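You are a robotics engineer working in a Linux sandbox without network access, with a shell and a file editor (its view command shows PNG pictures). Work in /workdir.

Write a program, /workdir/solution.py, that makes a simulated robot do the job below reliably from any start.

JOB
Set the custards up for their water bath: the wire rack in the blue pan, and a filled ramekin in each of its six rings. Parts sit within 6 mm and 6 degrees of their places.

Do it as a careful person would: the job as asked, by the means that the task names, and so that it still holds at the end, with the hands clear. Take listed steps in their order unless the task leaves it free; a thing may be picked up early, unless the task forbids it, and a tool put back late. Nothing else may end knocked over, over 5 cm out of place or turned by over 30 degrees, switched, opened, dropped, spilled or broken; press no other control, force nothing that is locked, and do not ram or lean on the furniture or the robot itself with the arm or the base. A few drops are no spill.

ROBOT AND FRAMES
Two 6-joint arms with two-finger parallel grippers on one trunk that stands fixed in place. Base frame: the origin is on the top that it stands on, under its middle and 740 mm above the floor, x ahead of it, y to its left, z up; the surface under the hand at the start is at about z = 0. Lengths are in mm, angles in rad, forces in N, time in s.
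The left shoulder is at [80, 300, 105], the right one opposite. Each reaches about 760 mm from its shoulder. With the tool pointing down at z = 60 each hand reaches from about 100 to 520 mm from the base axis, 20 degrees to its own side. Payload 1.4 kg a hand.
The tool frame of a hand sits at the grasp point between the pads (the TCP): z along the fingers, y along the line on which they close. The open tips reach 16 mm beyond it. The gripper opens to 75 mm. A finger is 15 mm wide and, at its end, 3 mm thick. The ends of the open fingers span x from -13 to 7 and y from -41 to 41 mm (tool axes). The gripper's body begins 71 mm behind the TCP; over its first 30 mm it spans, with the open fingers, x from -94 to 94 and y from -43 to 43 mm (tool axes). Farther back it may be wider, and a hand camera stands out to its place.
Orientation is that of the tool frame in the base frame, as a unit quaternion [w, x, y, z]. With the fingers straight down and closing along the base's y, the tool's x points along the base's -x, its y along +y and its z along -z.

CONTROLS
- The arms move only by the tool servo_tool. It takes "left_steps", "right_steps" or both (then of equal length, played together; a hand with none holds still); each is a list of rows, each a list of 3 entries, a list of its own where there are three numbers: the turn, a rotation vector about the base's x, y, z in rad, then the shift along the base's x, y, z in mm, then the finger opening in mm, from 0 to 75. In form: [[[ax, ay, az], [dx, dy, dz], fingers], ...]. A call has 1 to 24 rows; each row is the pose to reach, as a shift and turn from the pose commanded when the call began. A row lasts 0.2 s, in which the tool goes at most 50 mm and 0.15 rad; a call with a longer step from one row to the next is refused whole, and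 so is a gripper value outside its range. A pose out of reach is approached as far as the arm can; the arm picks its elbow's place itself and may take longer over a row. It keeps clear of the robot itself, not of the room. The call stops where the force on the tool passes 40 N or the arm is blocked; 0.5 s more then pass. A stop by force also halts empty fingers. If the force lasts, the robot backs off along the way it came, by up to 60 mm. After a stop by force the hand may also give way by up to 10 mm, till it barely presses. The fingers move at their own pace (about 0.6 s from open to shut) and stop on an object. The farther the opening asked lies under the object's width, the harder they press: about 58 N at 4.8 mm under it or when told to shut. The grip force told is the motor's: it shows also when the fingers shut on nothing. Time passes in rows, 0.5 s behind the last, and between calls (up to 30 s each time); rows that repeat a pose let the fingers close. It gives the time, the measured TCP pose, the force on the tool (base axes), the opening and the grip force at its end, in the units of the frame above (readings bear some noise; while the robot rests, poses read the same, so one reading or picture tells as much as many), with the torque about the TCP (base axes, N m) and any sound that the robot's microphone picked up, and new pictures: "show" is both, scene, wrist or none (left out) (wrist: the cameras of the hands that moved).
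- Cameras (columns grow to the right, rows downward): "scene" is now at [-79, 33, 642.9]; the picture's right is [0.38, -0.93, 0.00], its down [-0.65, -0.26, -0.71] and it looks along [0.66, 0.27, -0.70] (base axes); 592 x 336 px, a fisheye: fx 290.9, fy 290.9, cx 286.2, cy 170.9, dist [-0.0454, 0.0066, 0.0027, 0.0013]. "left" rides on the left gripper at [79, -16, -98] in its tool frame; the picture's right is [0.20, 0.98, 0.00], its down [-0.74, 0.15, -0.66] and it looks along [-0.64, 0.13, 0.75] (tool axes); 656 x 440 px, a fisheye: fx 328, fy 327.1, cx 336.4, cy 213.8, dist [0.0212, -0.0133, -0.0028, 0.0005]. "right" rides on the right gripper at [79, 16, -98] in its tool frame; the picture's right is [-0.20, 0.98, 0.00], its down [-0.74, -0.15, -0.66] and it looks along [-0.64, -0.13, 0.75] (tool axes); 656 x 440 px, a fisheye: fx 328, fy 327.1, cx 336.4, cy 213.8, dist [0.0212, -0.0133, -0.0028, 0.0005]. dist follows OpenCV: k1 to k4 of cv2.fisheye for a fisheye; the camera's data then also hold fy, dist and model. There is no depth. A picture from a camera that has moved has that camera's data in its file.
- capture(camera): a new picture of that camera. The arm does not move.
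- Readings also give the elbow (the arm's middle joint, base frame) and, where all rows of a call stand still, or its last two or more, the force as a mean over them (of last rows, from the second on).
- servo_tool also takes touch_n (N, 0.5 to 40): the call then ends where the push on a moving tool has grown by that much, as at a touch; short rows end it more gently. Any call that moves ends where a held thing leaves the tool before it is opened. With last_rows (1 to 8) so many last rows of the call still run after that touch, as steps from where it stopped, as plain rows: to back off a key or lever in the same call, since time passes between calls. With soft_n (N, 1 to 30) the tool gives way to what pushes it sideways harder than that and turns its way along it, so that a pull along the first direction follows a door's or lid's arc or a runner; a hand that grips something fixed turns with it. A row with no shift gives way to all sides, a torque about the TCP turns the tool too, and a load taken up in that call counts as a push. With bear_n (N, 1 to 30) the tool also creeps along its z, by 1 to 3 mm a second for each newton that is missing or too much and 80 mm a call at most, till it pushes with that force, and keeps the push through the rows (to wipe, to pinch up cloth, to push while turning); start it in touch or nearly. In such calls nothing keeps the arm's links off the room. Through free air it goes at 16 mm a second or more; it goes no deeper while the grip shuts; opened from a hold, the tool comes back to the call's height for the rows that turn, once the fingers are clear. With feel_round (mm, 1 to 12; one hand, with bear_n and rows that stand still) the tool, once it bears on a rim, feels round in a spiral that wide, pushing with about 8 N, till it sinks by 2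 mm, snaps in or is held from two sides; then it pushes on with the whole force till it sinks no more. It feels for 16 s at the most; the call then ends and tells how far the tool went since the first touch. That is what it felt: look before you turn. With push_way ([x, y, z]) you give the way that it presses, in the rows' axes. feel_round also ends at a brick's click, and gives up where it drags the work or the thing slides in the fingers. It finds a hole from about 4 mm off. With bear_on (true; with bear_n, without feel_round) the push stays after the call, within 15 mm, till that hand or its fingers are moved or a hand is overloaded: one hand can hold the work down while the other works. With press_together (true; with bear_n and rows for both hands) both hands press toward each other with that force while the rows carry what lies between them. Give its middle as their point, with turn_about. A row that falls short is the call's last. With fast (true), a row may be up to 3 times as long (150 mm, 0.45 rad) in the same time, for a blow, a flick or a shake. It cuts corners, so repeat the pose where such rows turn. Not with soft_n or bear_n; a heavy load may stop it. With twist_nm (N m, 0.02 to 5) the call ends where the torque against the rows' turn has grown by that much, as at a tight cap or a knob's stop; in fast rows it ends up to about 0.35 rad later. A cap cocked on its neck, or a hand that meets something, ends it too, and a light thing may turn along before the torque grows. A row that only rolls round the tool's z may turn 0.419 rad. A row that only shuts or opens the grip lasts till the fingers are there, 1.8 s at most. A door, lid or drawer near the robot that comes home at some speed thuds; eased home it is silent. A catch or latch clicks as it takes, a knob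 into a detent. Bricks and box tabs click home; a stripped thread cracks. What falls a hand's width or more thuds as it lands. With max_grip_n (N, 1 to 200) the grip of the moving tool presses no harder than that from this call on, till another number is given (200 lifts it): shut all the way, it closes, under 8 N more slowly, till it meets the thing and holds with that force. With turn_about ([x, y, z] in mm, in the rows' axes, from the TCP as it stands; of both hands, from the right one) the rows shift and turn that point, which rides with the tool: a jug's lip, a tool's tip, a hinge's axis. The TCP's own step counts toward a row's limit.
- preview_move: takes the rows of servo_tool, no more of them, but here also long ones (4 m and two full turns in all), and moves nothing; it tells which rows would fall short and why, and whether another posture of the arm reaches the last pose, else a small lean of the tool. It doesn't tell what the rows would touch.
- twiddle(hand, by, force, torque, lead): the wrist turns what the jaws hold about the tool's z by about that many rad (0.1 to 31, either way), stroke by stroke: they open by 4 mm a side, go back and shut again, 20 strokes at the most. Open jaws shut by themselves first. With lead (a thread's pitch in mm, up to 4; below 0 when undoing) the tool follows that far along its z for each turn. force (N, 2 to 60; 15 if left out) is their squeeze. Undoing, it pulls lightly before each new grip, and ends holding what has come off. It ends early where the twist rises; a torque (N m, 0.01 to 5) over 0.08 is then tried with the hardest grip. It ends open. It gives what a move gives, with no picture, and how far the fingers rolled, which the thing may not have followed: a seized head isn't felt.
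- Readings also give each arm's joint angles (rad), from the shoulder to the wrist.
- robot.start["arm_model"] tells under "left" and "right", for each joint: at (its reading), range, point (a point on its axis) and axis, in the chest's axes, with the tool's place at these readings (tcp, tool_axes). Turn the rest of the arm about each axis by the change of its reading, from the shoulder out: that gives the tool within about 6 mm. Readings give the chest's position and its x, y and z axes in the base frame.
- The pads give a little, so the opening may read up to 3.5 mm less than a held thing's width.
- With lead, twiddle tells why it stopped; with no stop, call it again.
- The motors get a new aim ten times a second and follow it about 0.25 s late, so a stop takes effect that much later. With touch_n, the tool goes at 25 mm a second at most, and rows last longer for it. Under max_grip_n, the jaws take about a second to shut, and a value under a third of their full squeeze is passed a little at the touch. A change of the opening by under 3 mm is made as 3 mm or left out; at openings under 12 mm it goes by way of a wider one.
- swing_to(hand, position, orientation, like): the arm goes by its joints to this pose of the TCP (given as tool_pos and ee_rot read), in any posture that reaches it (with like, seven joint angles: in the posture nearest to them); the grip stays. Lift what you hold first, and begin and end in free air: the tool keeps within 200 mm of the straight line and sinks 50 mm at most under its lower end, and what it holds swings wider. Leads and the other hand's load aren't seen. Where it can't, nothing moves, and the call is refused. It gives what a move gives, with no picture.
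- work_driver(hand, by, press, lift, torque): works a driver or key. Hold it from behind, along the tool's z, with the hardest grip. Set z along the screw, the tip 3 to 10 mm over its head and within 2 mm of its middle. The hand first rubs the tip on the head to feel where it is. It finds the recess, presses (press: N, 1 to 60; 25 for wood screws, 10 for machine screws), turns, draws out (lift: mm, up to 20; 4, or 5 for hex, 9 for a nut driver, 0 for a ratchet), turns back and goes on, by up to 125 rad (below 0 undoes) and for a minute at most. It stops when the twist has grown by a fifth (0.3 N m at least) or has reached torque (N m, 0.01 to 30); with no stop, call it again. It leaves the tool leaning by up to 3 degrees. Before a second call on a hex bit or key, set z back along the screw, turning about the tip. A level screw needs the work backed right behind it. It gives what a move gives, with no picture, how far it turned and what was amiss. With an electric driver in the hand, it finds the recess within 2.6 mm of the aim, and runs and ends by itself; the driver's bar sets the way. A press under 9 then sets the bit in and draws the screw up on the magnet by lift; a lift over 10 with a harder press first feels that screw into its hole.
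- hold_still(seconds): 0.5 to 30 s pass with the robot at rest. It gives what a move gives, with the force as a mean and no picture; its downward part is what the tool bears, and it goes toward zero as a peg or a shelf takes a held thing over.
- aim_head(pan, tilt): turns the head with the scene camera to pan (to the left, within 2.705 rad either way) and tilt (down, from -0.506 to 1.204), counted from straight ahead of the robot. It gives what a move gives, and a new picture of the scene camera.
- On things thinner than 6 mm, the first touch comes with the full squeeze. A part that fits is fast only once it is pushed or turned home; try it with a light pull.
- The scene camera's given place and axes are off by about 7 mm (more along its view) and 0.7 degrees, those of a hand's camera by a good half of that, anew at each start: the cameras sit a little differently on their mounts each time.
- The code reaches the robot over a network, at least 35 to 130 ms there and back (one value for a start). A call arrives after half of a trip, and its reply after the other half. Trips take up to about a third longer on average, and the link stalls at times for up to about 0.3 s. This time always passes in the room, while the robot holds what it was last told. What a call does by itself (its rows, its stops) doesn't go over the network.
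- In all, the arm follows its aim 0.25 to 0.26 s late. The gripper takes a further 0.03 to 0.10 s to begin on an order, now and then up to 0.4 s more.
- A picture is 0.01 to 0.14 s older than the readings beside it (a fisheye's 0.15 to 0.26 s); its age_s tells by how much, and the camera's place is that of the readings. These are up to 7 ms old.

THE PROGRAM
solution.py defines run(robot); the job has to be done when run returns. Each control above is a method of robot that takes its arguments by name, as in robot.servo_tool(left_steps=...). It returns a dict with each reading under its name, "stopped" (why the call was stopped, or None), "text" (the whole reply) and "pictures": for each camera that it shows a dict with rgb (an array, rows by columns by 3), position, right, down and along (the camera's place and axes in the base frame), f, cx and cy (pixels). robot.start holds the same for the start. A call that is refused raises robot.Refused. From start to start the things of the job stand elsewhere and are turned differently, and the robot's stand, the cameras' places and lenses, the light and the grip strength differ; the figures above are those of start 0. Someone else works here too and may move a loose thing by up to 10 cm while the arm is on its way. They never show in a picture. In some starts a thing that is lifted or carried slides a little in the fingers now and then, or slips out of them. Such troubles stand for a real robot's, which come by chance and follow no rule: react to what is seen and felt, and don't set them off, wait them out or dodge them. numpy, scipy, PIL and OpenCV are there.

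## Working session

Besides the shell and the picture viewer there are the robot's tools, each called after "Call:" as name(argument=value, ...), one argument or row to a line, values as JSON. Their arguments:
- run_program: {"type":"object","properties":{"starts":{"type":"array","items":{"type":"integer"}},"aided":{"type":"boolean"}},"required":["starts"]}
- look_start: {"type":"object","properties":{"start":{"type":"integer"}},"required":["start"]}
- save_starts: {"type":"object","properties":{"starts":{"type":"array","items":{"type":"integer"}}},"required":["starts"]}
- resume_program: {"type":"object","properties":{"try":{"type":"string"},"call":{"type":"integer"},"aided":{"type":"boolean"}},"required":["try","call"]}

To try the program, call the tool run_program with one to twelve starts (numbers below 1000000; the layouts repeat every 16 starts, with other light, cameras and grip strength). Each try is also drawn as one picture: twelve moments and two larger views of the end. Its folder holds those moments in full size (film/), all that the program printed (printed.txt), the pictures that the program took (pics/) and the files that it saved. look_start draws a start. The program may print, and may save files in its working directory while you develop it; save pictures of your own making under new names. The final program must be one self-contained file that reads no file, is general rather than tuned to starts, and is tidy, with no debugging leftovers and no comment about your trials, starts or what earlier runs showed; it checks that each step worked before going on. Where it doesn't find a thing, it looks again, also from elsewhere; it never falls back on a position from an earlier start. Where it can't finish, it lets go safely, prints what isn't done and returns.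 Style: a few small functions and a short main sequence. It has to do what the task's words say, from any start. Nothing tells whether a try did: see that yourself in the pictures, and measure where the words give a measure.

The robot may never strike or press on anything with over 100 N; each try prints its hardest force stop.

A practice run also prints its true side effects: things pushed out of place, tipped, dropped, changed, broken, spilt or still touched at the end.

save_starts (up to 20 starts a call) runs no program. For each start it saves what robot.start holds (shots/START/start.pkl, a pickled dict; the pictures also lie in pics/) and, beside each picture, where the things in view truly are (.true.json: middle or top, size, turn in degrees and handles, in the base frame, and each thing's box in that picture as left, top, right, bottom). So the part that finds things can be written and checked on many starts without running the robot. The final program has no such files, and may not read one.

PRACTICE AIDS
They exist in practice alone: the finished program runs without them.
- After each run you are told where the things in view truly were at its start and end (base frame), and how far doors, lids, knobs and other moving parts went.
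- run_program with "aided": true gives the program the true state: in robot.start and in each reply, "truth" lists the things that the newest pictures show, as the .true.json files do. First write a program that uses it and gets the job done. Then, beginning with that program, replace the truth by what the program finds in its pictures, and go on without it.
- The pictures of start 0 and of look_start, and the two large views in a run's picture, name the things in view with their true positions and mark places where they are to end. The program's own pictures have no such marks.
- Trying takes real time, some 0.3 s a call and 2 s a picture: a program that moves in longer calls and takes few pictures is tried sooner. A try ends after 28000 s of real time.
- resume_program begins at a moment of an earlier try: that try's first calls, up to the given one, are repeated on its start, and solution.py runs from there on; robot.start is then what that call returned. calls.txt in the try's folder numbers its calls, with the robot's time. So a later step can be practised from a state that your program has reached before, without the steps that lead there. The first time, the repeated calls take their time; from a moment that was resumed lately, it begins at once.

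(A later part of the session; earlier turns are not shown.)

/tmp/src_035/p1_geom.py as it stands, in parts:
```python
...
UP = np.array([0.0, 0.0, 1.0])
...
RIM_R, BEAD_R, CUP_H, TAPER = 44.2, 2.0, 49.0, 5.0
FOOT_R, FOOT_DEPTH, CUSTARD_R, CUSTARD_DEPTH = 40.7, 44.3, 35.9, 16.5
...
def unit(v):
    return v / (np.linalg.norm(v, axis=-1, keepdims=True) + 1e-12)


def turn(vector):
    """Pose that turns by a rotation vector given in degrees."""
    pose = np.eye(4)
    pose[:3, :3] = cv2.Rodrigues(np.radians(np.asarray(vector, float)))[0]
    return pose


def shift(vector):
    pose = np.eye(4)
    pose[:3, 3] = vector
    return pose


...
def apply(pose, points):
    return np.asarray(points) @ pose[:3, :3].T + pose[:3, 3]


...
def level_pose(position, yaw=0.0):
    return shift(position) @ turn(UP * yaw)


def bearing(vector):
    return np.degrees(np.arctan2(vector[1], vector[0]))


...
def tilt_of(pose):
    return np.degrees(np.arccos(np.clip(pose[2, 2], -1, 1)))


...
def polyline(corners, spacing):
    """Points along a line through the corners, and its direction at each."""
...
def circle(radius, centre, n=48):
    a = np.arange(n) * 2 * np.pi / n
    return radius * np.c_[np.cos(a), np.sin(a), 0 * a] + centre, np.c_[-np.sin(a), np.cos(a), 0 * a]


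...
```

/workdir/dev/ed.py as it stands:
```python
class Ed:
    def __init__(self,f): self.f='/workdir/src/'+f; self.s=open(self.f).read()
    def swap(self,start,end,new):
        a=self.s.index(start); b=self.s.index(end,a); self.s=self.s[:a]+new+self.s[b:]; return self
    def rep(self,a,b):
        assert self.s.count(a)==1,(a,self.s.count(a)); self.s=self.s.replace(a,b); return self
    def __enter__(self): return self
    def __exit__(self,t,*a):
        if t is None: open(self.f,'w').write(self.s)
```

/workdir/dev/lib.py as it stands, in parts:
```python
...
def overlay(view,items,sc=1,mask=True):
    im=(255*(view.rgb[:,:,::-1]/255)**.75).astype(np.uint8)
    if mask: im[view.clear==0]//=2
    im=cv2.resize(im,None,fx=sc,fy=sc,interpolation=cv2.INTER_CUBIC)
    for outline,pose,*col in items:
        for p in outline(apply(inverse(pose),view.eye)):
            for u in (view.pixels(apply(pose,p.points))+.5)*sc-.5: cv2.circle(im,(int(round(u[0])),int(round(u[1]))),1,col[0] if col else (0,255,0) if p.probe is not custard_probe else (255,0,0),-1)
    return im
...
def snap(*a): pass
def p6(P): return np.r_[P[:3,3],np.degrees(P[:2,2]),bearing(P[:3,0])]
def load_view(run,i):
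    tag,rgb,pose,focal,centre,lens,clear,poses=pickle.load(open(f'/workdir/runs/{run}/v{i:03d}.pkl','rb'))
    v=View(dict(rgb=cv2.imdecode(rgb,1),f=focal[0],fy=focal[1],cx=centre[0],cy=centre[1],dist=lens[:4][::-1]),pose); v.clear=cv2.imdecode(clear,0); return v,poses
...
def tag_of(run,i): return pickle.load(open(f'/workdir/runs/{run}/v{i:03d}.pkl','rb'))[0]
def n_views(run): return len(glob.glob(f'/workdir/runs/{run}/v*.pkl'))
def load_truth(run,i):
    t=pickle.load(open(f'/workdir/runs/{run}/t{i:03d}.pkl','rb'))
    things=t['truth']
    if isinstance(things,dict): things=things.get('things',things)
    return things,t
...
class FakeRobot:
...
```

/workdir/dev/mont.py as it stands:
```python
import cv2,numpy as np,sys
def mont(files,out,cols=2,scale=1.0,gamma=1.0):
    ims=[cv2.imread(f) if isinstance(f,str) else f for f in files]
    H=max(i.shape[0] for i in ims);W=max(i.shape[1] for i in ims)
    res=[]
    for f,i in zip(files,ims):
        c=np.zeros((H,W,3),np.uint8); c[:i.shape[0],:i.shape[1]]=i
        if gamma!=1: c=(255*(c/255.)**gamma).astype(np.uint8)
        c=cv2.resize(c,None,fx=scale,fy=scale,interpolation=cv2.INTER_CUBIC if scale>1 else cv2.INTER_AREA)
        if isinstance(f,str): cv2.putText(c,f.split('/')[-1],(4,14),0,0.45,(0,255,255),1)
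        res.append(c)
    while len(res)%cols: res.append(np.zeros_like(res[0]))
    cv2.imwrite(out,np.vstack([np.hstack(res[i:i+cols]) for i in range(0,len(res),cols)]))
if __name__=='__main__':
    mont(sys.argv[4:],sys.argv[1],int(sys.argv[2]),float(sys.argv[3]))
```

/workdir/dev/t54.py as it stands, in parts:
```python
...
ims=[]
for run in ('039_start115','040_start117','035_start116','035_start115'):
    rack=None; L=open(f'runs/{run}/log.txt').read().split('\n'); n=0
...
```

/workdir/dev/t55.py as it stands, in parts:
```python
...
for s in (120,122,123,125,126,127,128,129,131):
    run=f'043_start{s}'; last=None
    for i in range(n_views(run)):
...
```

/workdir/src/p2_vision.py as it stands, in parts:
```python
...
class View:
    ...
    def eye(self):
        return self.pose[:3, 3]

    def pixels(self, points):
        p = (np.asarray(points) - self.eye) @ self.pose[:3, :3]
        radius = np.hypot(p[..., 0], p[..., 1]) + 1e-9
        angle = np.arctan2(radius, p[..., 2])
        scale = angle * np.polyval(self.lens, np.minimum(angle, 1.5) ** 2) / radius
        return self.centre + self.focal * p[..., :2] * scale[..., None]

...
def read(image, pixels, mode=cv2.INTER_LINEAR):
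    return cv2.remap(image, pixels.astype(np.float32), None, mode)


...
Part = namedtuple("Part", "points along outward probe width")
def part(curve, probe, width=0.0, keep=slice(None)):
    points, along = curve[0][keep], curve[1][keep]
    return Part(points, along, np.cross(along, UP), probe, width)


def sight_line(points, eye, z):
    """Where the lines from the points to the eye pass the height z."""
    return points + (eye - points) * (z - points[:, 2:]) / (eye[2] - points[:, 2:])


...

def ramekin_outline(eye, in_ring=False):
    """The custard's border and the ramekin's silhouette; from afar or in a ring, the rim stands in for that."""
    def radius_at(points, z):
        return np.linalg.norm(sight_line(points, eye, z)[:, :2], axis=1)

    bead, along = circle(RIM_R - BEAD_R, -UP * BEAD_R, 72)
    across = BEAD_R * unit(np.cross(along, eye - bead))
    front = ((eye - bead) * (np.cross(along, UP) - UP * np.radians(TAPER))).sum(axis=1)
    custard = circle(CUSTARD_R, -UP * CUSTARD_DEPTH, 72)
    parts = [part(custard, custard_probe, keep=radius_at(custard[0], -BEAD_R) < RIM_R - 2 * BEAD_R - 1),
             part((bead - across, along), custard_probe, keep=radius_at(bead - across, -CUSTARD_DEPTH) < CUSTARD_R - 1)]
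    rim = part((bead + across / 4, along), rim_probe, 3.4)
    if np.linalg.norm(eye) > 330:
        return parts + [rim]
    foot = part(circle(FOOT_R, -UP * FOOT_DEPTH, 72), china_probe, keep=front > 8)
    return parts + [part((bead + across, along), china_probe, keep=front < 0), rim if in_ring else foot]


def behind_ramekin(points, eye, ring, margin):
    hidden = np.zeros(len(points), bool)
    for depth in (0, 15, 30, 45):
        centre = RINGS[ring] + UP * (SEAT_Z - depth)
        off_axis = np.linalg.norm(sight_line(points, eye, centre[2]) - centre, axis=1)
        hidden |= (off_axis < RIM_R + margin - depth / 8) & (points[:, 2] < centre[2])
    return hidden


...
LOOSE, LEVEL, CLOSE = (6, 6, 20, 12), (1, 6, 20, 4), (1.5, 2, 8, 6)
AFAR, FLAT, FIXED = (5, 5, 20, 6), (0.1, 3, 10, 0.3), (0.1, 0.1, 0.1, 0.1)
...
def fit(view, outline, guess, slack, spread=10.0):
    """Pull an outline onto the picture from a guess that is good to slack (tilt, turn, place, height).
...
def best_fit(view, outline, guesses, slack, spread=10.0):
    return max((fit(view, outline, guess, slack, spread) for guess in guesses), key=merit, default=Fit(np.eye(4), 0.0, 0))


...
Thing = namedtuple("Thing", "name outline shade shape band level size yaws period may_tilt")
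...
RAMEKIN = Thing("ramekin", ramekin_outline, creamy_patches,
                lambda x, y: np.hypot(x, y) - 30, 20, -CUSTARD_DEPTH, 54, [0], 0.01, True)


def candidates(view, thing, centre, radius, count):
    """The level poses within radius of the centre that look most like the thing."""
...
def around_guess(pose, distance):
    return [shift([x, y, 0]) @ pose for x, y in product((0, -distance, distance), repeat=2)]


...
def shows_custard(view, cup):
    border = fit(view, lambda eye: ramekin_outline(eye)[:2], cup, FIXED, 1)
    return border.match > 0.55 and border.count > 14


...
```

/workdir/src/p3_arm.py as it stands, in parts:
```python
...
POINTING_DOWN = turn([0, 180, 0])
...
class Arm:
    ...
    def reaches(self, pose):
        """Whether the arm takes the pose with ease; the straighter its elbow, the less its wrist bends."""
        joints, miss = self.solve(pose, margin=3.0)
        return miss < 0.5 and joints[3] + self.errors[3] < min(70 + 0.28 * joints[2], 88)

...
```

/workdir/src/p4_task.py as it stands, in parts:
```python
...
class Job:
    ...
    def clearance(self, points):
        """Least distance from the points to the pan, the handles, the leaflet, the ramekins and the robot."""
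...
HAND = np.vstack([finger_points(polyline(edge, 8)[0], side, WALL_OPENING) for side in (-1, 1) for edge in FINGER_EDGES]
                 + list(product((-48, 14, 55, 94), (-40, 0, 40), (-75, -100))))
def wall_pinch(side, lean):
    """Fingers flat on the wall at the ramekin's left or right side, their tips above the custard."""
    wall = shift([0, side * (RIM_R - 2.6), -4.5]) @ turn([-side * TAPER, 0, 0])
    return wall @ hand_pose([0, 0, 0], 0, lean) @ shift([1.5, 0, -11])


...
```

View /workdir/pics/a.png

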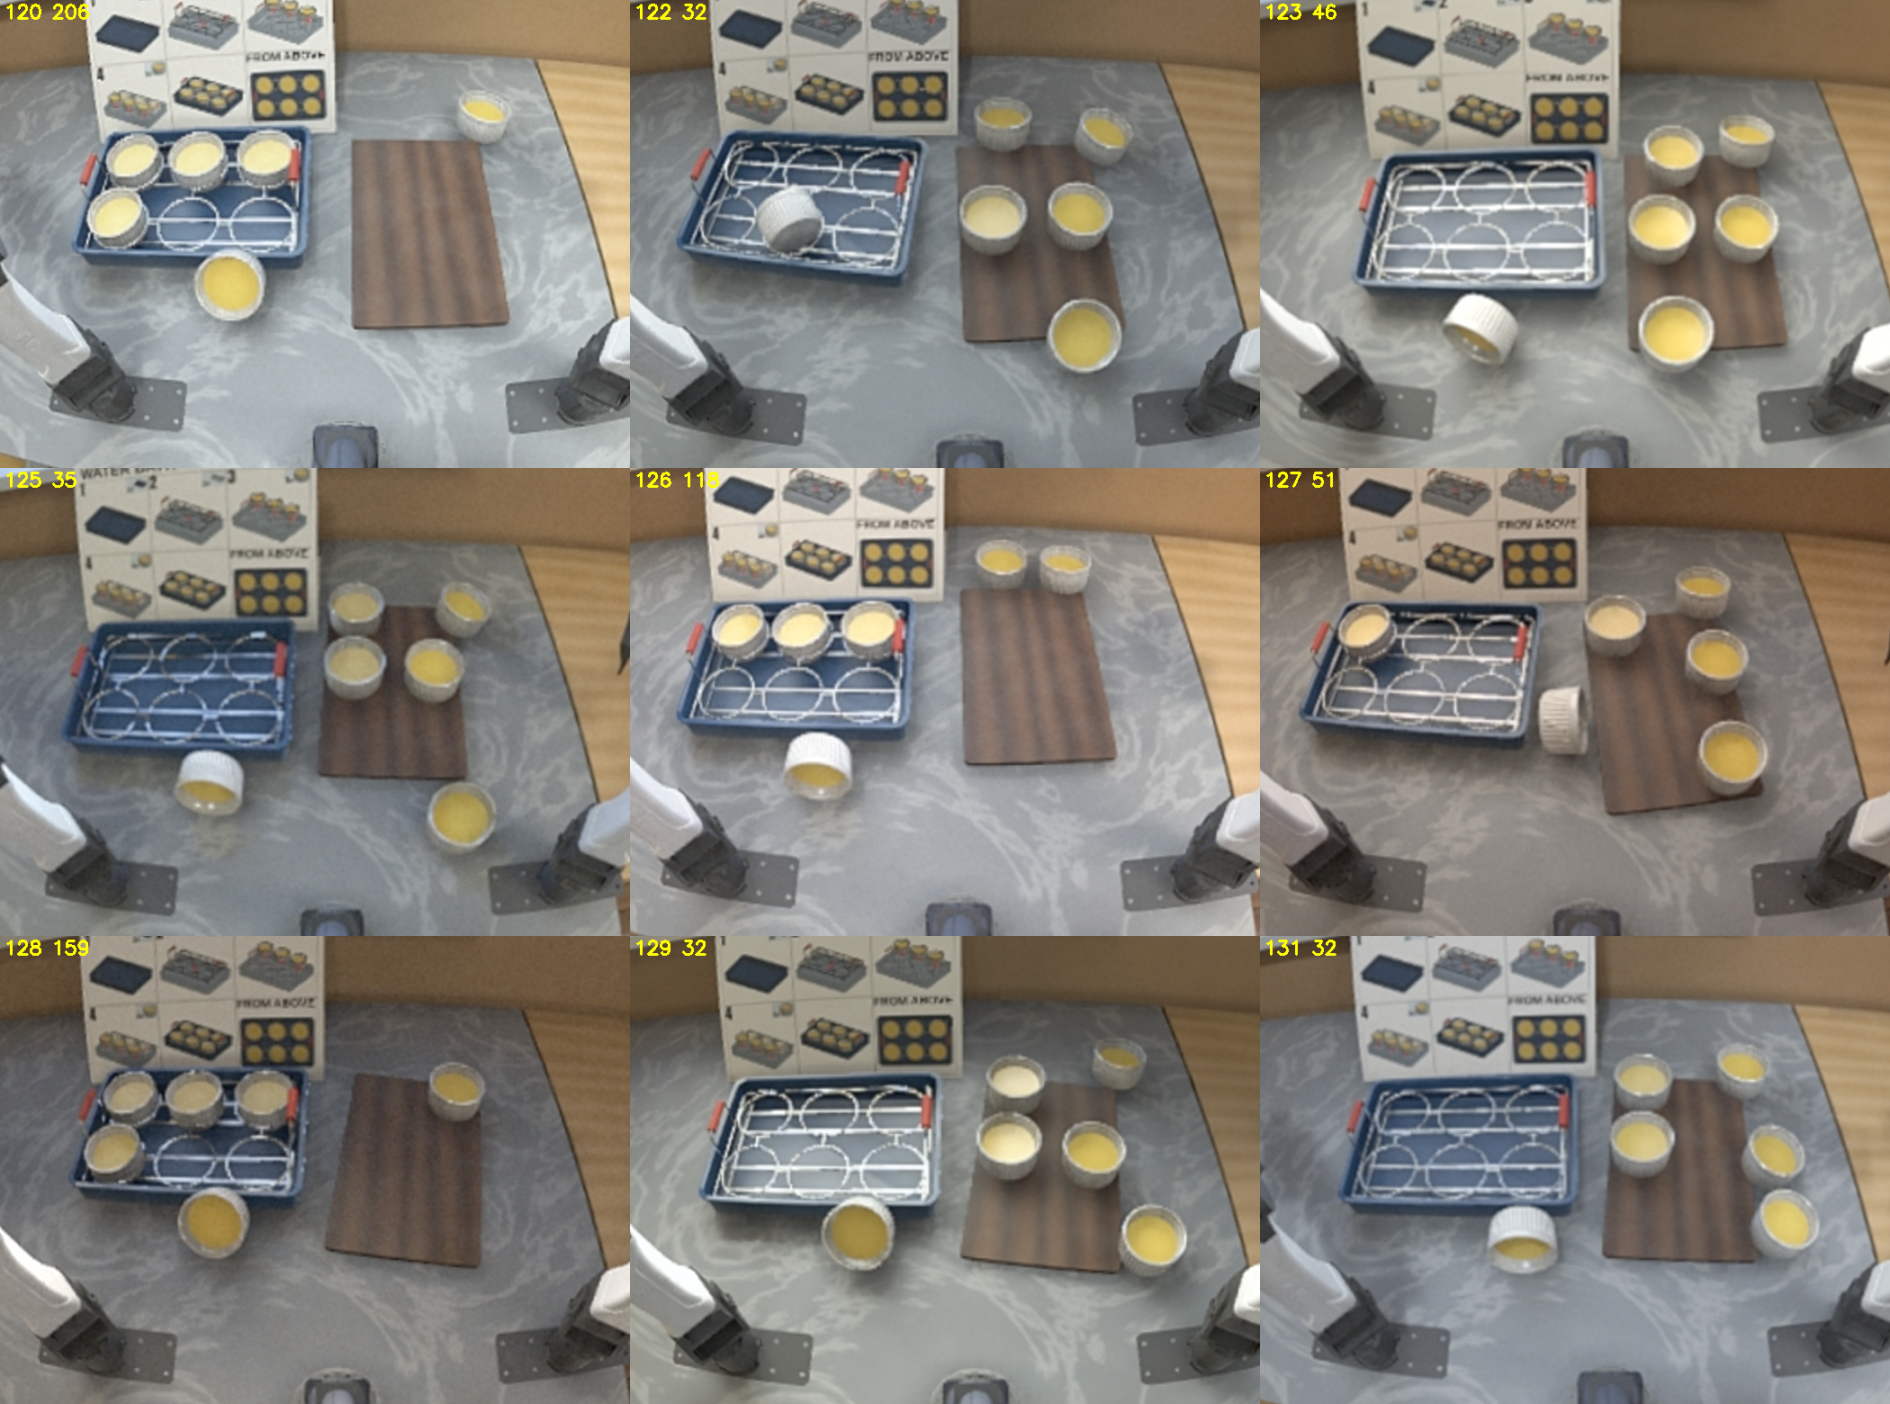

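```bash
cd /workdir && cat > dev/t56.py <<'E'
exec(open('/workdir/dev/lib.py').read())
import time
def note(*a): pass
def tipped_outline(eye):
    bead, along = circle(RIM_R - BEAD_R, -UP * BEAD_R, 72)
    across = BEAD_R * unit(np.cross(along, eye - bead))
    front = ((eye - bead) * (np.cross(along, UP) - UP * np.radians(TAPER))).sum(axis=1)
    foot = circle(FOOT_R, -UP * FOOT_DEPTH, 72)
    parts = ramekin_outline(eye)[:2] if eye[2] > 0 else []
    side = 1 if eye[2] > 0 else -1
    parts += [part((bead + side * across, along), china_probe, keep=side * front < 0),
              part(foot, china_probe, keep=(front > 0) == (eye[2] > -FOOT_DEPTH))]
    for k in np.flatnonzero((front > 0) != np.roll(front > 0, 1)):
        points, way = polyline([bead[k] * [1.02, 1.02, 3], foot[0][k]], 3.5)
        parts.append(Part(points, way, points * [1, 1, 0] / RIM_R, china_probe, 0.0))
    return parts
def tipped_at(middle):
    return [middle @ turn(tilt * axis) @ shift(UP * CUP_H / 2) for tilt in (45, 82) for axis in circle(1, 0, 12)[0]]
CHINA = RAMEKIN._replace(shade=lambda v: v.bright, shape=lambda x, y: np.hypot(x, y) - 38, level=0, size=60)
cases=[]
for run in sorted(glob.glob('runs/035*')+glob.glob('runs/043*')):
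    run=os.path.basename(run); seen=set()
    for i in range(n_views(run)):
        th,t=load_truth(run,i)
        if t['camera']=='scene' and tag_of(run,i)=='cups':
            tips=[x for x in th if 'filled' in x['name'] and 25<x['tilt']<120]
            key=tuple(tuple(x['centre']) for x in tips)
            if tips and key not in seen: seen.add(key); cases.append((run,i,tips))
pickle.dump(cases,open('/tmp/cases.pkl','wb'))
if __name__=='__main__':
  ims=[]
  for run,i,tips in cases:
    v,known=load_view(run,i); t=time.time()
    cand=candidates(v,CHINA,np.array([300.,100,45]),330,20)
    for x in tips:
        d=[np.linalg.norm(c[:2,3]-x['centre'][:2]) for c in cand]; k=int(np.argmin(d))
        f=best_fit(v,tipped_outline,tipped_at(cand[k]),LOOSE)
        print(run,i,x['centre'],x['tilt'],'cand',k,cand[k][:2,3]-x['centre'][:2],'fit',round(f.match,2),int(f.count),apply(f.pose,-UP*24.5)-x['centre'],round(tilt_of(f.pose)),'known',[round(tilt_of(P)) for P in known if np.linalg.norm(P[:2,3]-x['centre'][:2])<60])
        u=v.pixels(np.array(x['centre'])).astype(int)*3; im=overlay(v,[(tipped_outline,f.pose)],3,False); im=np.pad(im,((150,150),(150,150),(0,0)))
        ims.append(im[u[1]:u[1]+300,u[0]:u[0]+300])
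  mont(ims,'pics/a.png',6,1)
E
OMP_NUM_THREADS=1 python3 dev/t56.py
```

```text
035_start114 61 [318.0, 240.0, 47.0] 44 cand 8 [-30.   7.] fit 0.92 143 [-14.63  13.16   9.09] 42 known [17]
035_start115 76 [316.0, 216.0, 49.0] 52 cand 19 [-13.  22.] fit 0.7 104 [-19.93  20.93  -2.09] 90 known []
035_start115 92 [318.0, 222.0, 47.0] 44 cand 1 [24. -5.] fit 0.94 92 [16.85 -1.2  -1.85] 39 known []
035_start115 101 [338.0, 246.0, 47.0] 44 cand 1 [22. -5.] fit 0.92 86 [15.71 -1.42 -0.4 ] 39 known []
035_start115 117 [338.0, 246.0, 48.0] 39 cand 2 [25.  1.] fit 0.83 99 [15.72 -1.37 -0.85] 35 known []
035_start116 134 [332.0, 220.0, 49.0] 35 cand 4 [22.  0.] fit 0.83 120 [ 15.27   5.14 -11.32] 42 known []
035_start117 40 [342.0, 245.0, 53.0] 66 cand 9 [-9. -4.] fit 0.98 142 [-0.39  9.5   2.37] 72 known []
043_start120 206 [220.0, 147.0, 44.0] 46 cand 12 [ -1. -17.] fit 1.0 163 [13.51 -9.08  4.  ] 45 known [15]
043_start122 32 [317.0, 246.0, 53.0] 82 cand 2 [46. 13.] fit 0.95 88 [34.29 17.11 -9.2 ] 44 known []
043_start123 46 [167.0, 142.0, 40.0] 82 cand 0 [13.  3.] fit 0.8 115 [ 3.2  -1.8   8.18] 79 known []
043_start123 80 [185.0, 185.0, 40.0] 82 cand 2 [16.  5.] fit 0.88 82 [10.52 -3.69  3.62] 81 known []
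043_start123 133 [217.0, -60.0, 50.0] 82 cand 0 [23. -2.] fit 0.93 87 [ 4.4   0.25 -2.49] 78 known []
043_start123 133 [185.0, 185.0, 40.0] 82 cand 3 [16.  5.] fit 0.89 83 [10.19 -3.64  3.95] 81 known []
043_start123 272 [196.0, -11.0, 44.0] 53 cand 18 [23.  3.] fit 0.98 151 [-0.81 -1.15  8.86] 62 known [9]
043_start123 272 [185.0, 185.0, 40.0] 82 cand 3 [16.  8.] fit 0.87 81 [10.62 -3.    3.7 ] 81 known []
043_start123 334 [188.0, 48.0, 40.0] 82 cand 4 [10.  4.] fit 0.76 103 [4.91 2.25 1.43] 80 known []
043_start123 334 [185.0, 188.0, 40.0] 82 cand 5 [13.  5.] fit 0.74 103 [ 3.19 -2.39  7.59] 80 known []
043_start125 35 [203.0, 160.0, 40.0] 82 cand 0 [-5.  0.] fit 0.99 144 [-9.15 -1.92 -1.74] 85 known []
043_start125 222 [219.0, 249.0, 40.0] 82 cand 3 [-6. -2.] fit 0.92 125 [-9.94 -4.82 -2.96] 83 known []
043_start126 118 [207.0, 181.0, 40.0] 82 cand 1 [21. 15.] fit 0.93 137 [-0.66  6.15 14.42] 85 known []
043_start127 51 [284.0, 33.0, 40.0] 82 cand 4 [16. 10.] fit 0.81 112 [2.59 8.55 1.82] 79 known []
043_start128 159 [240.0, 156.0, 43.0] 46 cand 14 [9. 1.] fit 1.0 156 [-5.55  0.38 -0.14] 46 known [10]
043_start129 32 [223.0, 144.0, 43.0] 46 cand 14 [ 62. -26.] fit 0.78 73 [ 68.68 -40.55  12.61] 85 known [12]
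043_start129 107 [325.0, 225.0, 51.0] 30 cand 10 [ -7. -20.] fit 0.93 134 [ 4.98 -7.32 -5.99] 39 known [17]
043_start129 107 [223.0, 144.0, 43.0] 46 cand 9 [ 62. -26.] fit 0.79 74 [ 59.92 -30.47   7.83] 48 known [11]
043_start131 32 [208.0, 110.0, 40.0] 82 cand 3 [ 14. -13.] fit 0.95 140 [ -3.18 -17.8    8.82] 86 known []
043_start131 79 [208.0, 118.0, 40.0] 82 cand 2 [ 11. -15.] fit 0.95 139 [ -4.99 -19.08  10.11] 86 known []
043_start131 170 [221.0, 233.0, 40.0] 82 cand 3 [  7. -13.] fit 0.92 131 [ -3.39 -21.39   7.24] 83 known []
```

View /workdir/pics/a.png

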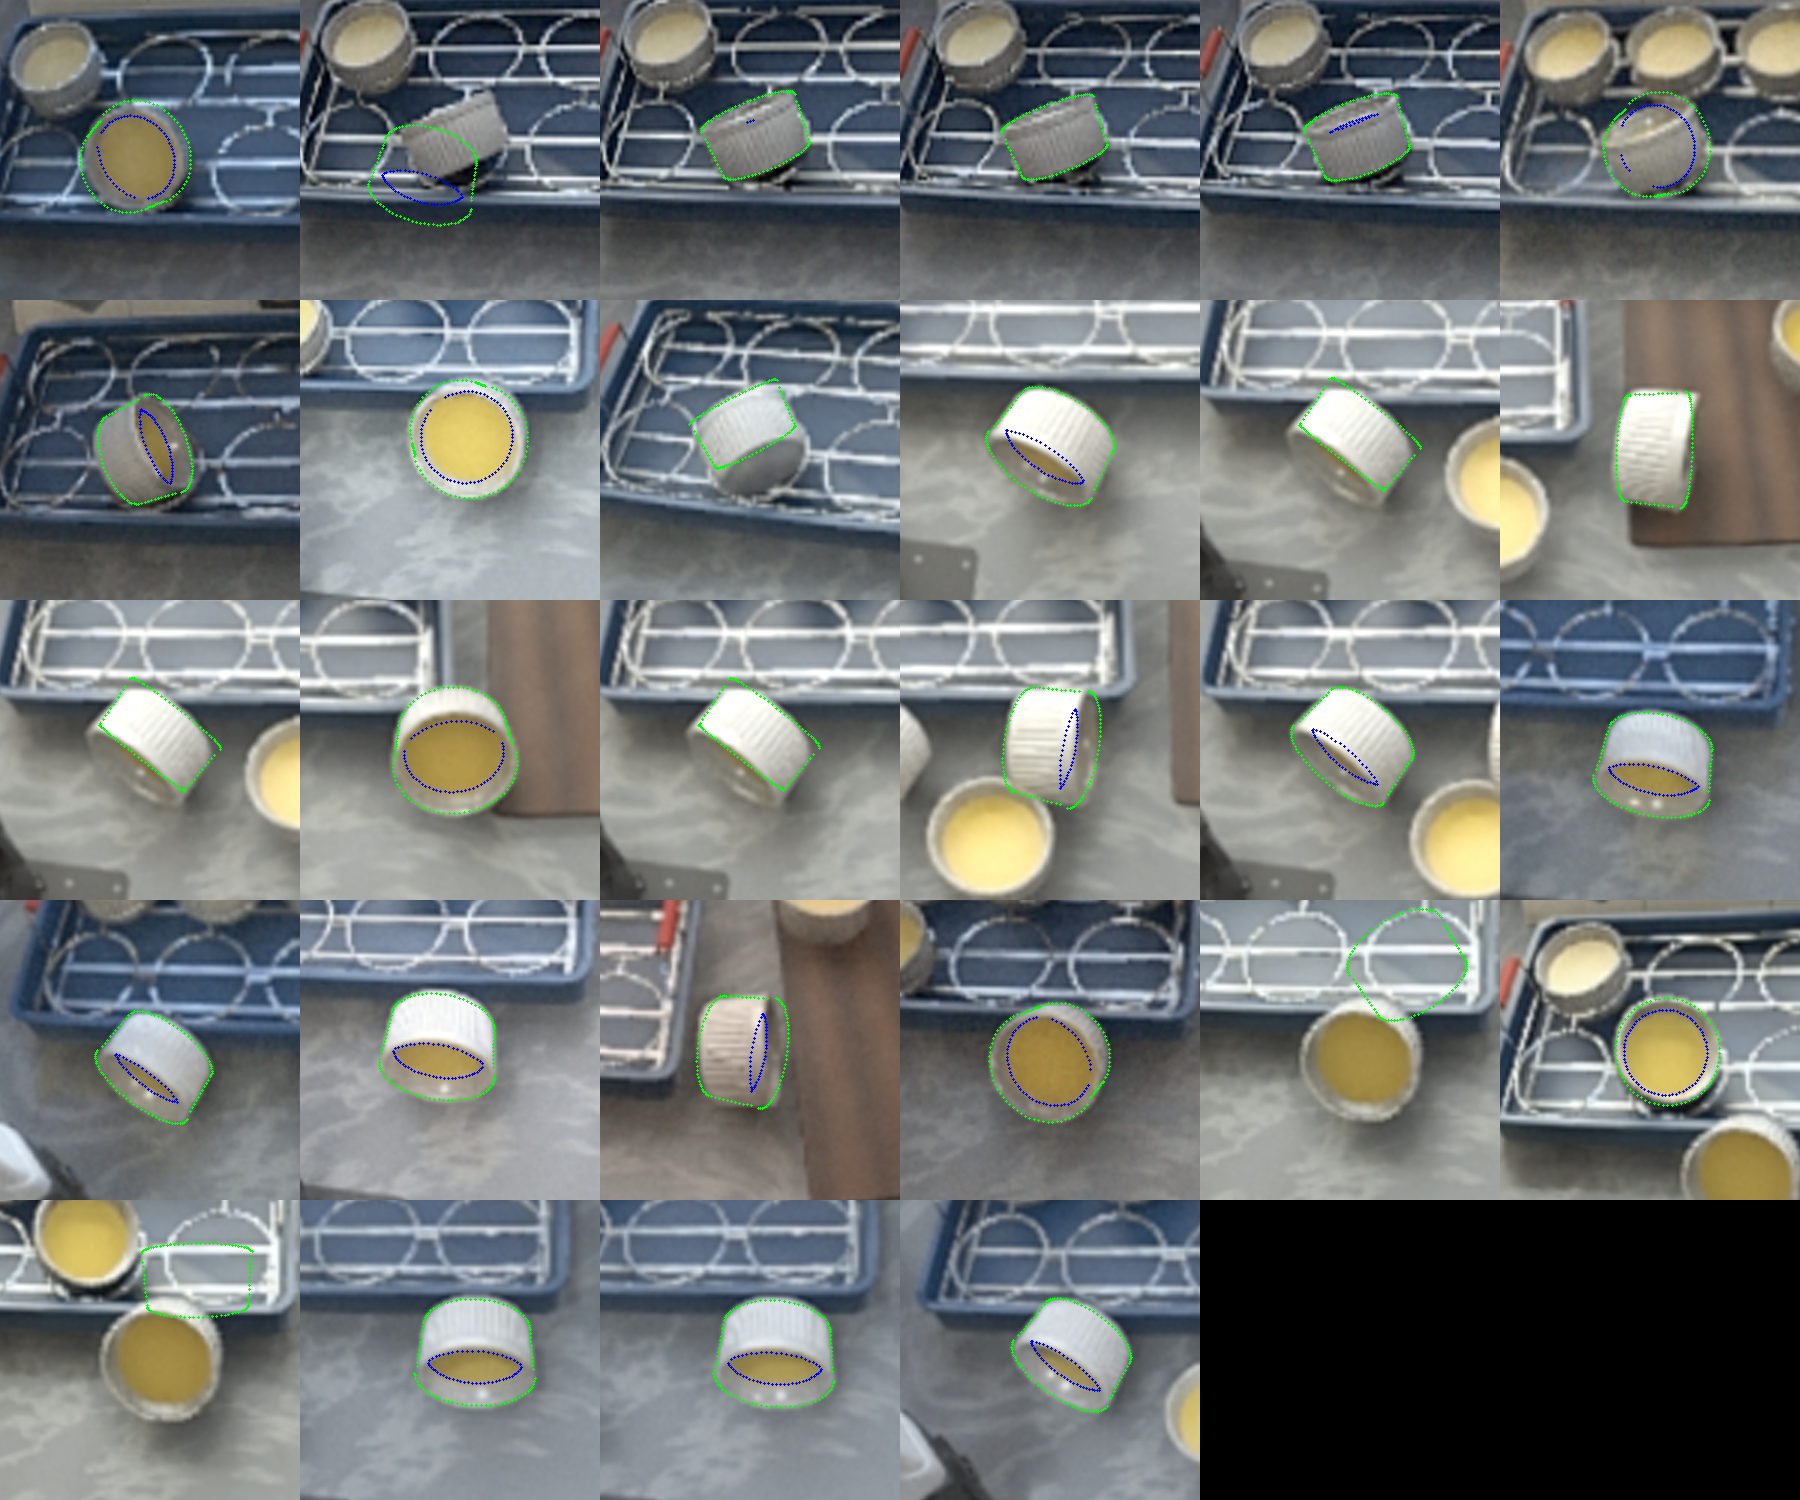

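```bash
cd /workdir && cat > dev/t57.py <<'E'
exec(open('/workdir/dev/lib.py').read())
import time
def note(*a): pass
job=Job(FakeRobot(3)); job.pan=level_pose([372,227,0],-90); job.rack=shift(UP*3.5)@job.pan
def righting(job,arm,cup,leans):
    options=[]
    for spin, side, lean in product(range(0, 360, 15), (-1, 1), leans):
        pose, grip = cup @ turn(UP * spin), wall_pinch(side, lean)
        slant=tilt_of(pose @ grip @ POINTING_DOWN)
        if slant>55: continue
        hand = np.vstack([apply(pose @ shift(UP * up) @ grip, HAND) for up in (0, 30)])
        if min(job.clearance(hand), hand[:, 2].min() - 10) > 5: options.append((slant+abs(lean)/2,spin,side,lean))
    for c,spin,side,lean in sorted(options):
        pose, grip = cup @ turn(UP * spin), wall_pinch(side, lean)
        if all(arm.reaches(p@grip) for p in (pose,pose@shift(UP*40),shift(UP*80)@pose)): return lean
for leans in [(-45,-30,30,45),(-60,-45,-30,30,45,60)]:
  print(leans)
  for tilt,x,y,z in [(82,207,181,40),(82,219,249,40),(82,167,142,40),(82,284,20,40),(82,217,-60,50),(82,350,-150,50),(82,500,-150,50),(82,317,227,53),(46,222,147,44)]:
    row=[];t=time.time()
    for d in range(0,360,30):
        cup=shift([x,y,z])@turn(UP*d)@turn([0,tilt,0])@shift(UP*24.5)
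        row.append('%4s/%-4s'%tuple(righting(job,a,cup,leans) or '.' for a in (job.left,job.right)))
    print(tilt,x,y,' '.join(row),round(time.time()-t))
E
OMP_NUM_THREADS=1 python3 dev/t57.py
```

```text
(-45, -30, 30, 45)
82 207 181    ./.       ./.      45/.      45/.      30/.       ./.      45/45     45/-45    45/-45     ./-45     ./-45     ./45   1
82 219 249    ./.       ./.       ./.      45/.       ./.       ./.       ./.      45/-45    45/-45     ./-45     ./-45     ./45   1
82 167 142    ./.      45/.     -45/.      45/.       ./.      45/.      45/45      ./45      ./-45     ./-45     ./-45     ./45   2
82 284 20    ./.       ./.       ./.     -45/.     -45/.     -45/45     45/45     45/-45     ./-45     ./-45     ./45      ./45   2
82 217 -60    ./.      45/.      45/.     -45/.     -45/.     -45/45     45/45     45/-45     ./-45     ./45      ./45      ./45   3
82 350 -150    ./.      45/.      45/.     -45/.     -45/45    -45/45    -45/-45    45/-45     ./-45     ./45      ./45      ./.    3
82 500 -150    ./.       ./.       ./.     -45/.     -45/45    -45/45    -45/-45    45/-45     ./-45     ./45      ./45      ./.    4
82 317 227    ./.       ./.      45/.      45/.      45/.     -45/.     -45/30     45/-45    45/-45    45/-45     ./45      ./.    2
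46 222 147   45/45    -45/.     -45/.     -45/.     -45/.     -45/45    -45/-30   -45/30    -45/-30    45/-30    45/-30    45/30   3
(-60, -45, -30, 30, 45, 60)
82 207 181    ./.      60/.      60/.     -60/.      30/.       ./.      60/60     60/-60    60/-60    60/-60     ./-60     ./60   2
82 219 249    ./.       ./.       ./.      60/.     -60/.       ./.      60/60     60/-60    60/-45    60/-45     ./-60     ./45   2
82 167 142   60/60     60/.      60/.      60/.       ./.      60/60     60/60     60/60     60/-60     ./-60     ./-60     ./60   2
82 284 20   60/.       ./.     -60/.     -60/.     -60/60    -60/60     60/-60    60/-60    60/-60     ./-60     ./60      ./60   2
82 217 -60   60/60     60/.      60/.     -60/.     -60/60    -60/60     60/60     60/-60    60/-60     ./-60     ./60      ./60   3
82 350 -150    ./.      60/.      60/.     -60/60    -45/60    -60/60    -60/-60    60/-60     ./-60     ./60      ./60      ./60   4
82 500 -150    ./.       ./.      60/.     -45/60    -45/60    -45/60    -45/-60    60/-60     ./-60     ./60      ./60      ./.    5
82 317 227    ./.       ./.      60/.      60/.      60/.     -60/-60   -60/30     60/-60    60/-45    60/-45     ./60      ./-60  4
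46 222 147   45/-60   -45/60    -45/.     -45/.     -45/60    -45/45    -45/-30   -45/30    -45/-30    45/-30    45/-30    45/30   3
```

```bash
cd /workdir && cp -r src /tmp/src_043 && cat > /tmp/e6.py <<'E'
exec(open('/workdir/dev/ed.py').read())
with Ed('p2_vision.py') as e:
    e.swap('def ramekin_outline(', 'def behind_ramekin(', '''BEAD = circle(RIM_R - BEAD_R, -UP * BEAD_R, 72)
CUSTARD = circle(CUSTARD_R, -UP * CUSTARD_DEPTH, 72)
FOOT = circle(FOOT_R, -UP * FOOT_DEPTH, 72)


def rim_edge(eye, side):
    """The outer (side 1) or inner (-1) edge of the ramekin's rounded rim as it shows from above."""
    points, along = BEAD
    return points + side * BEAD_R * unit(np.cross(along, eye - points)), along


def before_wall(eye):
    """How far the eye is in front of the ramekin's outer wall, all the way round."""
    points, along = BEAD
    return ((eye - points) * (np.cross(along, UP) - UP * np.radians(TAPER))).sum(axis=1)


def custard_outline(eye):
    """The custard's border: where it meets the wall, and where the rim cuts it off."""
    def within(curve, z, radius):
        seen = np.linalg.norm(sight_line(curve[0], eye, z)[:, :2], axis=1) < radius - 1
        return part(curve, custard_probe, keep=seen & (eye[2] > 0))

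    return [within(CUSTARD, -BEAD_R, RIM_R - 2 * BEAD_R), within(rim_edge(eye, -1), -CUSTARD_DEPTH, CUSTARD_R)]


def ramekin_outline(eye, in_ring=False):
    """The custard's border and the ramekin's silhouette; from afar or in a ring, the rim stands in for that."""
    rim, front = part(rim_edge(eye, 0.25), rim_probe, 3.4), before_wall(eye)
    if np.linalg.norm(eye) > 330:
        return custard_outline(eye) + [rim]
    near_side = rim if in_ring else part(FOOT, china_probe, keep=front > 8)
    return custard_outline(eye) + [part(rim_edge(eye, 1), china_probe, keep=front < 0), near_side]


def tipped_outline(eye):
    """The custard's border and the whole silhouette of a ramekin that may show any side."""
    front = before_wall(eye) > 0
    parts = [part(rim_edge(eye, np.sign(eye[2])), china_probe, keep=front != (eye[2] > 0)),
             part(FOOT, china_probe, keep=front == (eye[2] > -FOOT_DEPTH))]
    for k in np.flatnonzero(front != np.roll(front, 1)):
        points, along = polyline([BEAD[0][k] * [1.02, 1.02, 3], FOOT[0][k]], 3.5)
        parts.append(Part(points, along, unit(points * [1, 1, 0]), china_probe, 0.0))
    return custard_outline(eye) + parts


''')
    e.rep("fit(view, lambda eye: ramekin_outline(eye)[:2], cup, FIXED, 1)","fit(view, custard_outline, cup, FIXED, 1)")
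    e.rep('''-CUSTARD_DEPTH, 54, [0], 0.01, True)
''','''-CUSTARD_DEPTH, 54, [0], 0.01, True)
TIPPED = Thing("tipped ramekin", tipped_outline, lambda view: view.bright,
               lambda x, y: np.hypot(x, y) - 38, 20, 0, 60, [0], 0.01, True)
''')
    e.s += '''

def tipped_ramekin(view, middles):
    """The best fit of a ramekin that leans or lies in any direction with its middle at one of these poses."""
    guesses = [middle @ turn(tilt * axis) @ shift(UP * CUP_H / 2)
               for middle, tilt, axis in product(middles, (45, 82), circle(1, 0, 12)[0])]
    found = best_fit(view, tipped_outline, guesses, LOOSE)
    snap("tipped", view, [(tipped_outline, found.pose)]); note("TIPPED", found.match, int(found.count), p6(found.pose), tilt_of(found.pose))  # dev
    return found
'''
E
python3 /tmp/e6.py
cat > dev/t58.py <<'E'
exec(open('/workdir/dev/lib.py').read())
import time
def note(*a): pass
ims=[]; n=0
for run in ['035_start115','035_start116','040_start117','039_start115']+[f'043_start{s}' for s in (120,122,123,125,126,127,128,129,131)]:
    done=[]
    for i in range(n_views(run)):
        th,t=load_truth(run,i)
        if t['camera']=='scene' or tag_of(run,i)!='cups': continue
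        for x in th:
            if 'filled' in x['name'] and 25<x['tilt']<120:
                v,_=load_view(run,i); c=np.array(x['centre'])
                if np.linalg.norm(v.eye-c)>300 or any(np.linalg.norm(v.eye-e)<25 for e in done) or len(done)>3: continue
                u=v.pixels(c)
                if not(60<u[0]<600 and 40<u[1]<300) or not v.clear[int(u[1]),int(u[0])]: continue
                done.append(v.eye); t0=time.time()
                f=tipped_ramekin(v,around_guess(shift([c[0]+9,c[1]-8,45]),15))
                print(n,run,i,t['camera'],c,x['tilt'],'|',round(f.match,2),int(f.count),apply(f.pose,-UP*24.5)-c,round(tilt_of(f.pose)),round(bearing(f.pose[:3,2])),round(time.time()-t0,1))
                im=np.pad(overlay(v,[(tipped_outline,f.pose)]),((120,120),(120,120),(0,0))); u=u.astype(int); im=im[u[1]:u[1]+240,u[0]:u[0]+240].copy(); cv2.putText(im,str(n),(4,16),0,.6,(0,255,255),2); ims.append(im); n+=1
mont(ims,'pics/a.png',8,1)
E
OMP_NUM_THREADS=1 python3 dev/t58.py
```

```text
0 035_start115 169 left [338. 246.  48.] 39 | 0.97 130 [-2.55  1.74  0.99] 40 25 7.6
1 035_start115 195 left [338. 246.  48.] 40 | 0.91 124 [-2.43 -0.9   1.45] 38 26 7.0
2 035_start115 202 left [338. 246.  48.] 40 | 0.97 132 [-1.88 -1.48  0.54] 38 26 7.2
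3 035_start116 133 left [332. 220.  49.] 35 | 0.96 143 [-3.8   5.61  2.59] 37 30 7.1
4 035_start116 161 left [332. 220.  49.] 35 | 0.89 120 [-3.04  1.12  3.39] 36 27 7.1
5 035_start116 164 left [332. 220.  49.] 35 | 0.98 135 [-1.96  2.14  1.84] 36 26 7.3
6 035_start116 168 left [332. 220.  49.] 35 | 0.94 128 [-1.85  0.72  2.6 ] 36 28 6.9
7 040_start117 21 left [342. 245.  53.] 66 | 0.89 83 [-1.35  4.78 -0.7 ] 74 -73 7.1
8 040_start117 24 left [342. 245.  53.] 66 | 0.93 90 [-0.75  0.81  0.69] 64 -78 7.3
9 040_start117 40 left [342. 245.  53.] 66 | 0.96 66 [ 2.6  -4.2  -9.45] 74 -76 6.5
10 040_start117 62 left [342. 245.  53.] 66 | 0.9 123 [-5.32 -2.12  6.  ] 68 -76 7.1
11 039_start115 20 left [316. 216.  49.] 52 | 0.91 124 [-1.78  2.35  2.15] 51 32 7.0
12 039_start115 23 left [316. 216.  49.] 52 | 0.74 89 [-5.46  2.06 10.29] 50 38 7.3
13 039_start115 36 left [316. 216.  49.] 52 | 0.9 126 [-1.8   3.1   2.48] 51 32 6.7
14 039_start115 56 left [316. 216.  49.] 52 | 0.89 81 [-2.2  -1.    3.15] 48 31 6.8
15 043_start120 205 left [220. 147.  44.] 46 | 0.97 137 [ 3.32 -0.17  1.55] 47 -179 6.7
16 043_start120 207 left [220. 147.  44.] 46 | 1.0 143 [ 2.   -2.3   0.09] 47 -179 7.0
17 043_start120 226 left [220. 147.  44.] 46 | 0.97 137 [ 1.57 -1.95  0.29] 46 178 6.7
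18 043_start122 44 left [317. 246.  53.] 82 | 0.94 87 [-6.38  8.98  9.06] 80 35 6.8
19 043_start122 47 left [317. 246.  53.] 82 | 0.94 74 [-3.95 -0.86  1.72] 86 31 6.5
20 043_start122 67 left [317. 246.  53.] 82 | 0.85 72 [-1.81 -2.75  0.76] 86 33 6.4
21 043_start122 87 left [317. 246.  53.] 82 | 0.78 64 [-4.23 -0.38  3.57] 81 34 6.6
22 043_start123 92 left [185. 185.  40.] 82 | 0.77 84 [-1.48  4.45 -0.11] 80 151 6.6
23 043_start123 151 left [217. -60.  50.] 82 | 1.0 94 [-4.83  4.85  4.8 ] 85 -104 7.0
24 043_start123 237 left [217. -60.  50.] 82 | 0.87 81 [-4.54  3.47  4.33] 85 -104 7.1
25 043_start123 246 left [217. -60.  50.] 82 | 0.95 75 [-4.46  4.87  4.45] 86 -104 6.3
26 043_start125 50 left [203. 160.  40.] 82 | 1.0 74 [-0.98  5.41  2.57] 78 176 7.0
27 043_start125 142 left [203. 160.  40.] 82 | 0.95 117 [-1.44  6.18  3.41] 82 179 6.6
28 043_start125 303 left [219. 249.  40.] 82 | 0.84 105 [-1.88  4.21  1.38] 81 161 6.5
29 043_start125 305 left [219. 249.  40.] 82 | 0.99 116 [-1.06  5.33  1.33] 83 160 6.2
30 043_start126 200 left [207. 181.  40.] 82 | 0.77 92 [ 1.6  -0.42 -1.38] 80 -177 6.6
31 043_start126 202 left [207. 181.  40.] 82 | 0.94 142 [0.15 1.05 0.66] 82 -174 6.8
32 043_start127 57 left [284.  33.  40.] 82 | 0.75 70 [-2.54  0.73  1.47] 80 -91 7.3
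33 043_start127 66 left [284.  33.  40.] 82 | 0.93 87 [-3.47  1.12  2.26] 85 -91 6.6
34 043_start127 93 left [284.  33.  40.] 82 | 0.81 71 [-5.57  1.79  1.95] 84 -89 6.2
35 043_start127 118 left [284.  33.  40.] 82 | 0.93 87 [-4.54  1.83  2.18] 84 -91 6.1
36 043_start128 160 left [240. 156.  43.] 46 | 0.99 132 [-2.11  6.34 -0.88] 46 176 6.0
37 043_start128 177 left [240. 156.  43.] 46 | 0.95 143 [0.35 6.96 2.42] 54 175 6.5
38 043_start129 33 left [223. 144.  43.] 46 | 0.95 131 [-0.39  3.64 -0.4 ] 45 179 5.8
39 043_start129 58 left [223. 144.  43.] 46 | 0.95 129 [-0.85  4.86  1.16] 50 -180 6.0
40 043_start129 108 left [325. 225.  51.] 30 | 0.95 126 [-1.42  1.11 -1.42] 31 -121 5.9
41 043_start129 180 left [223. 144.  43.] 46 | 0.99 132 [1.3  2.58 1.07] 46 -178 6.0
42 043_start131 47 left [208. 110.  40.] 82 | 0.89 83 [-0.82  4.16  4.3 ] 74 178 6.1
43 043_start131 61 left [208. 110.  40.] 82 | 0.98 149 [0.74 0.47 2.39] 82 -176 6.6
44 043_start131 253 left [221. 233.  40.] 82 | 0.98 149 [ 0.1  -0.92  0.55] 83 162 6.3
45 043_start131 326 left [221. 233.  40.] 82 | 0.85 122 [-0.53 -0.26  1.39] 82 162 6.4
```

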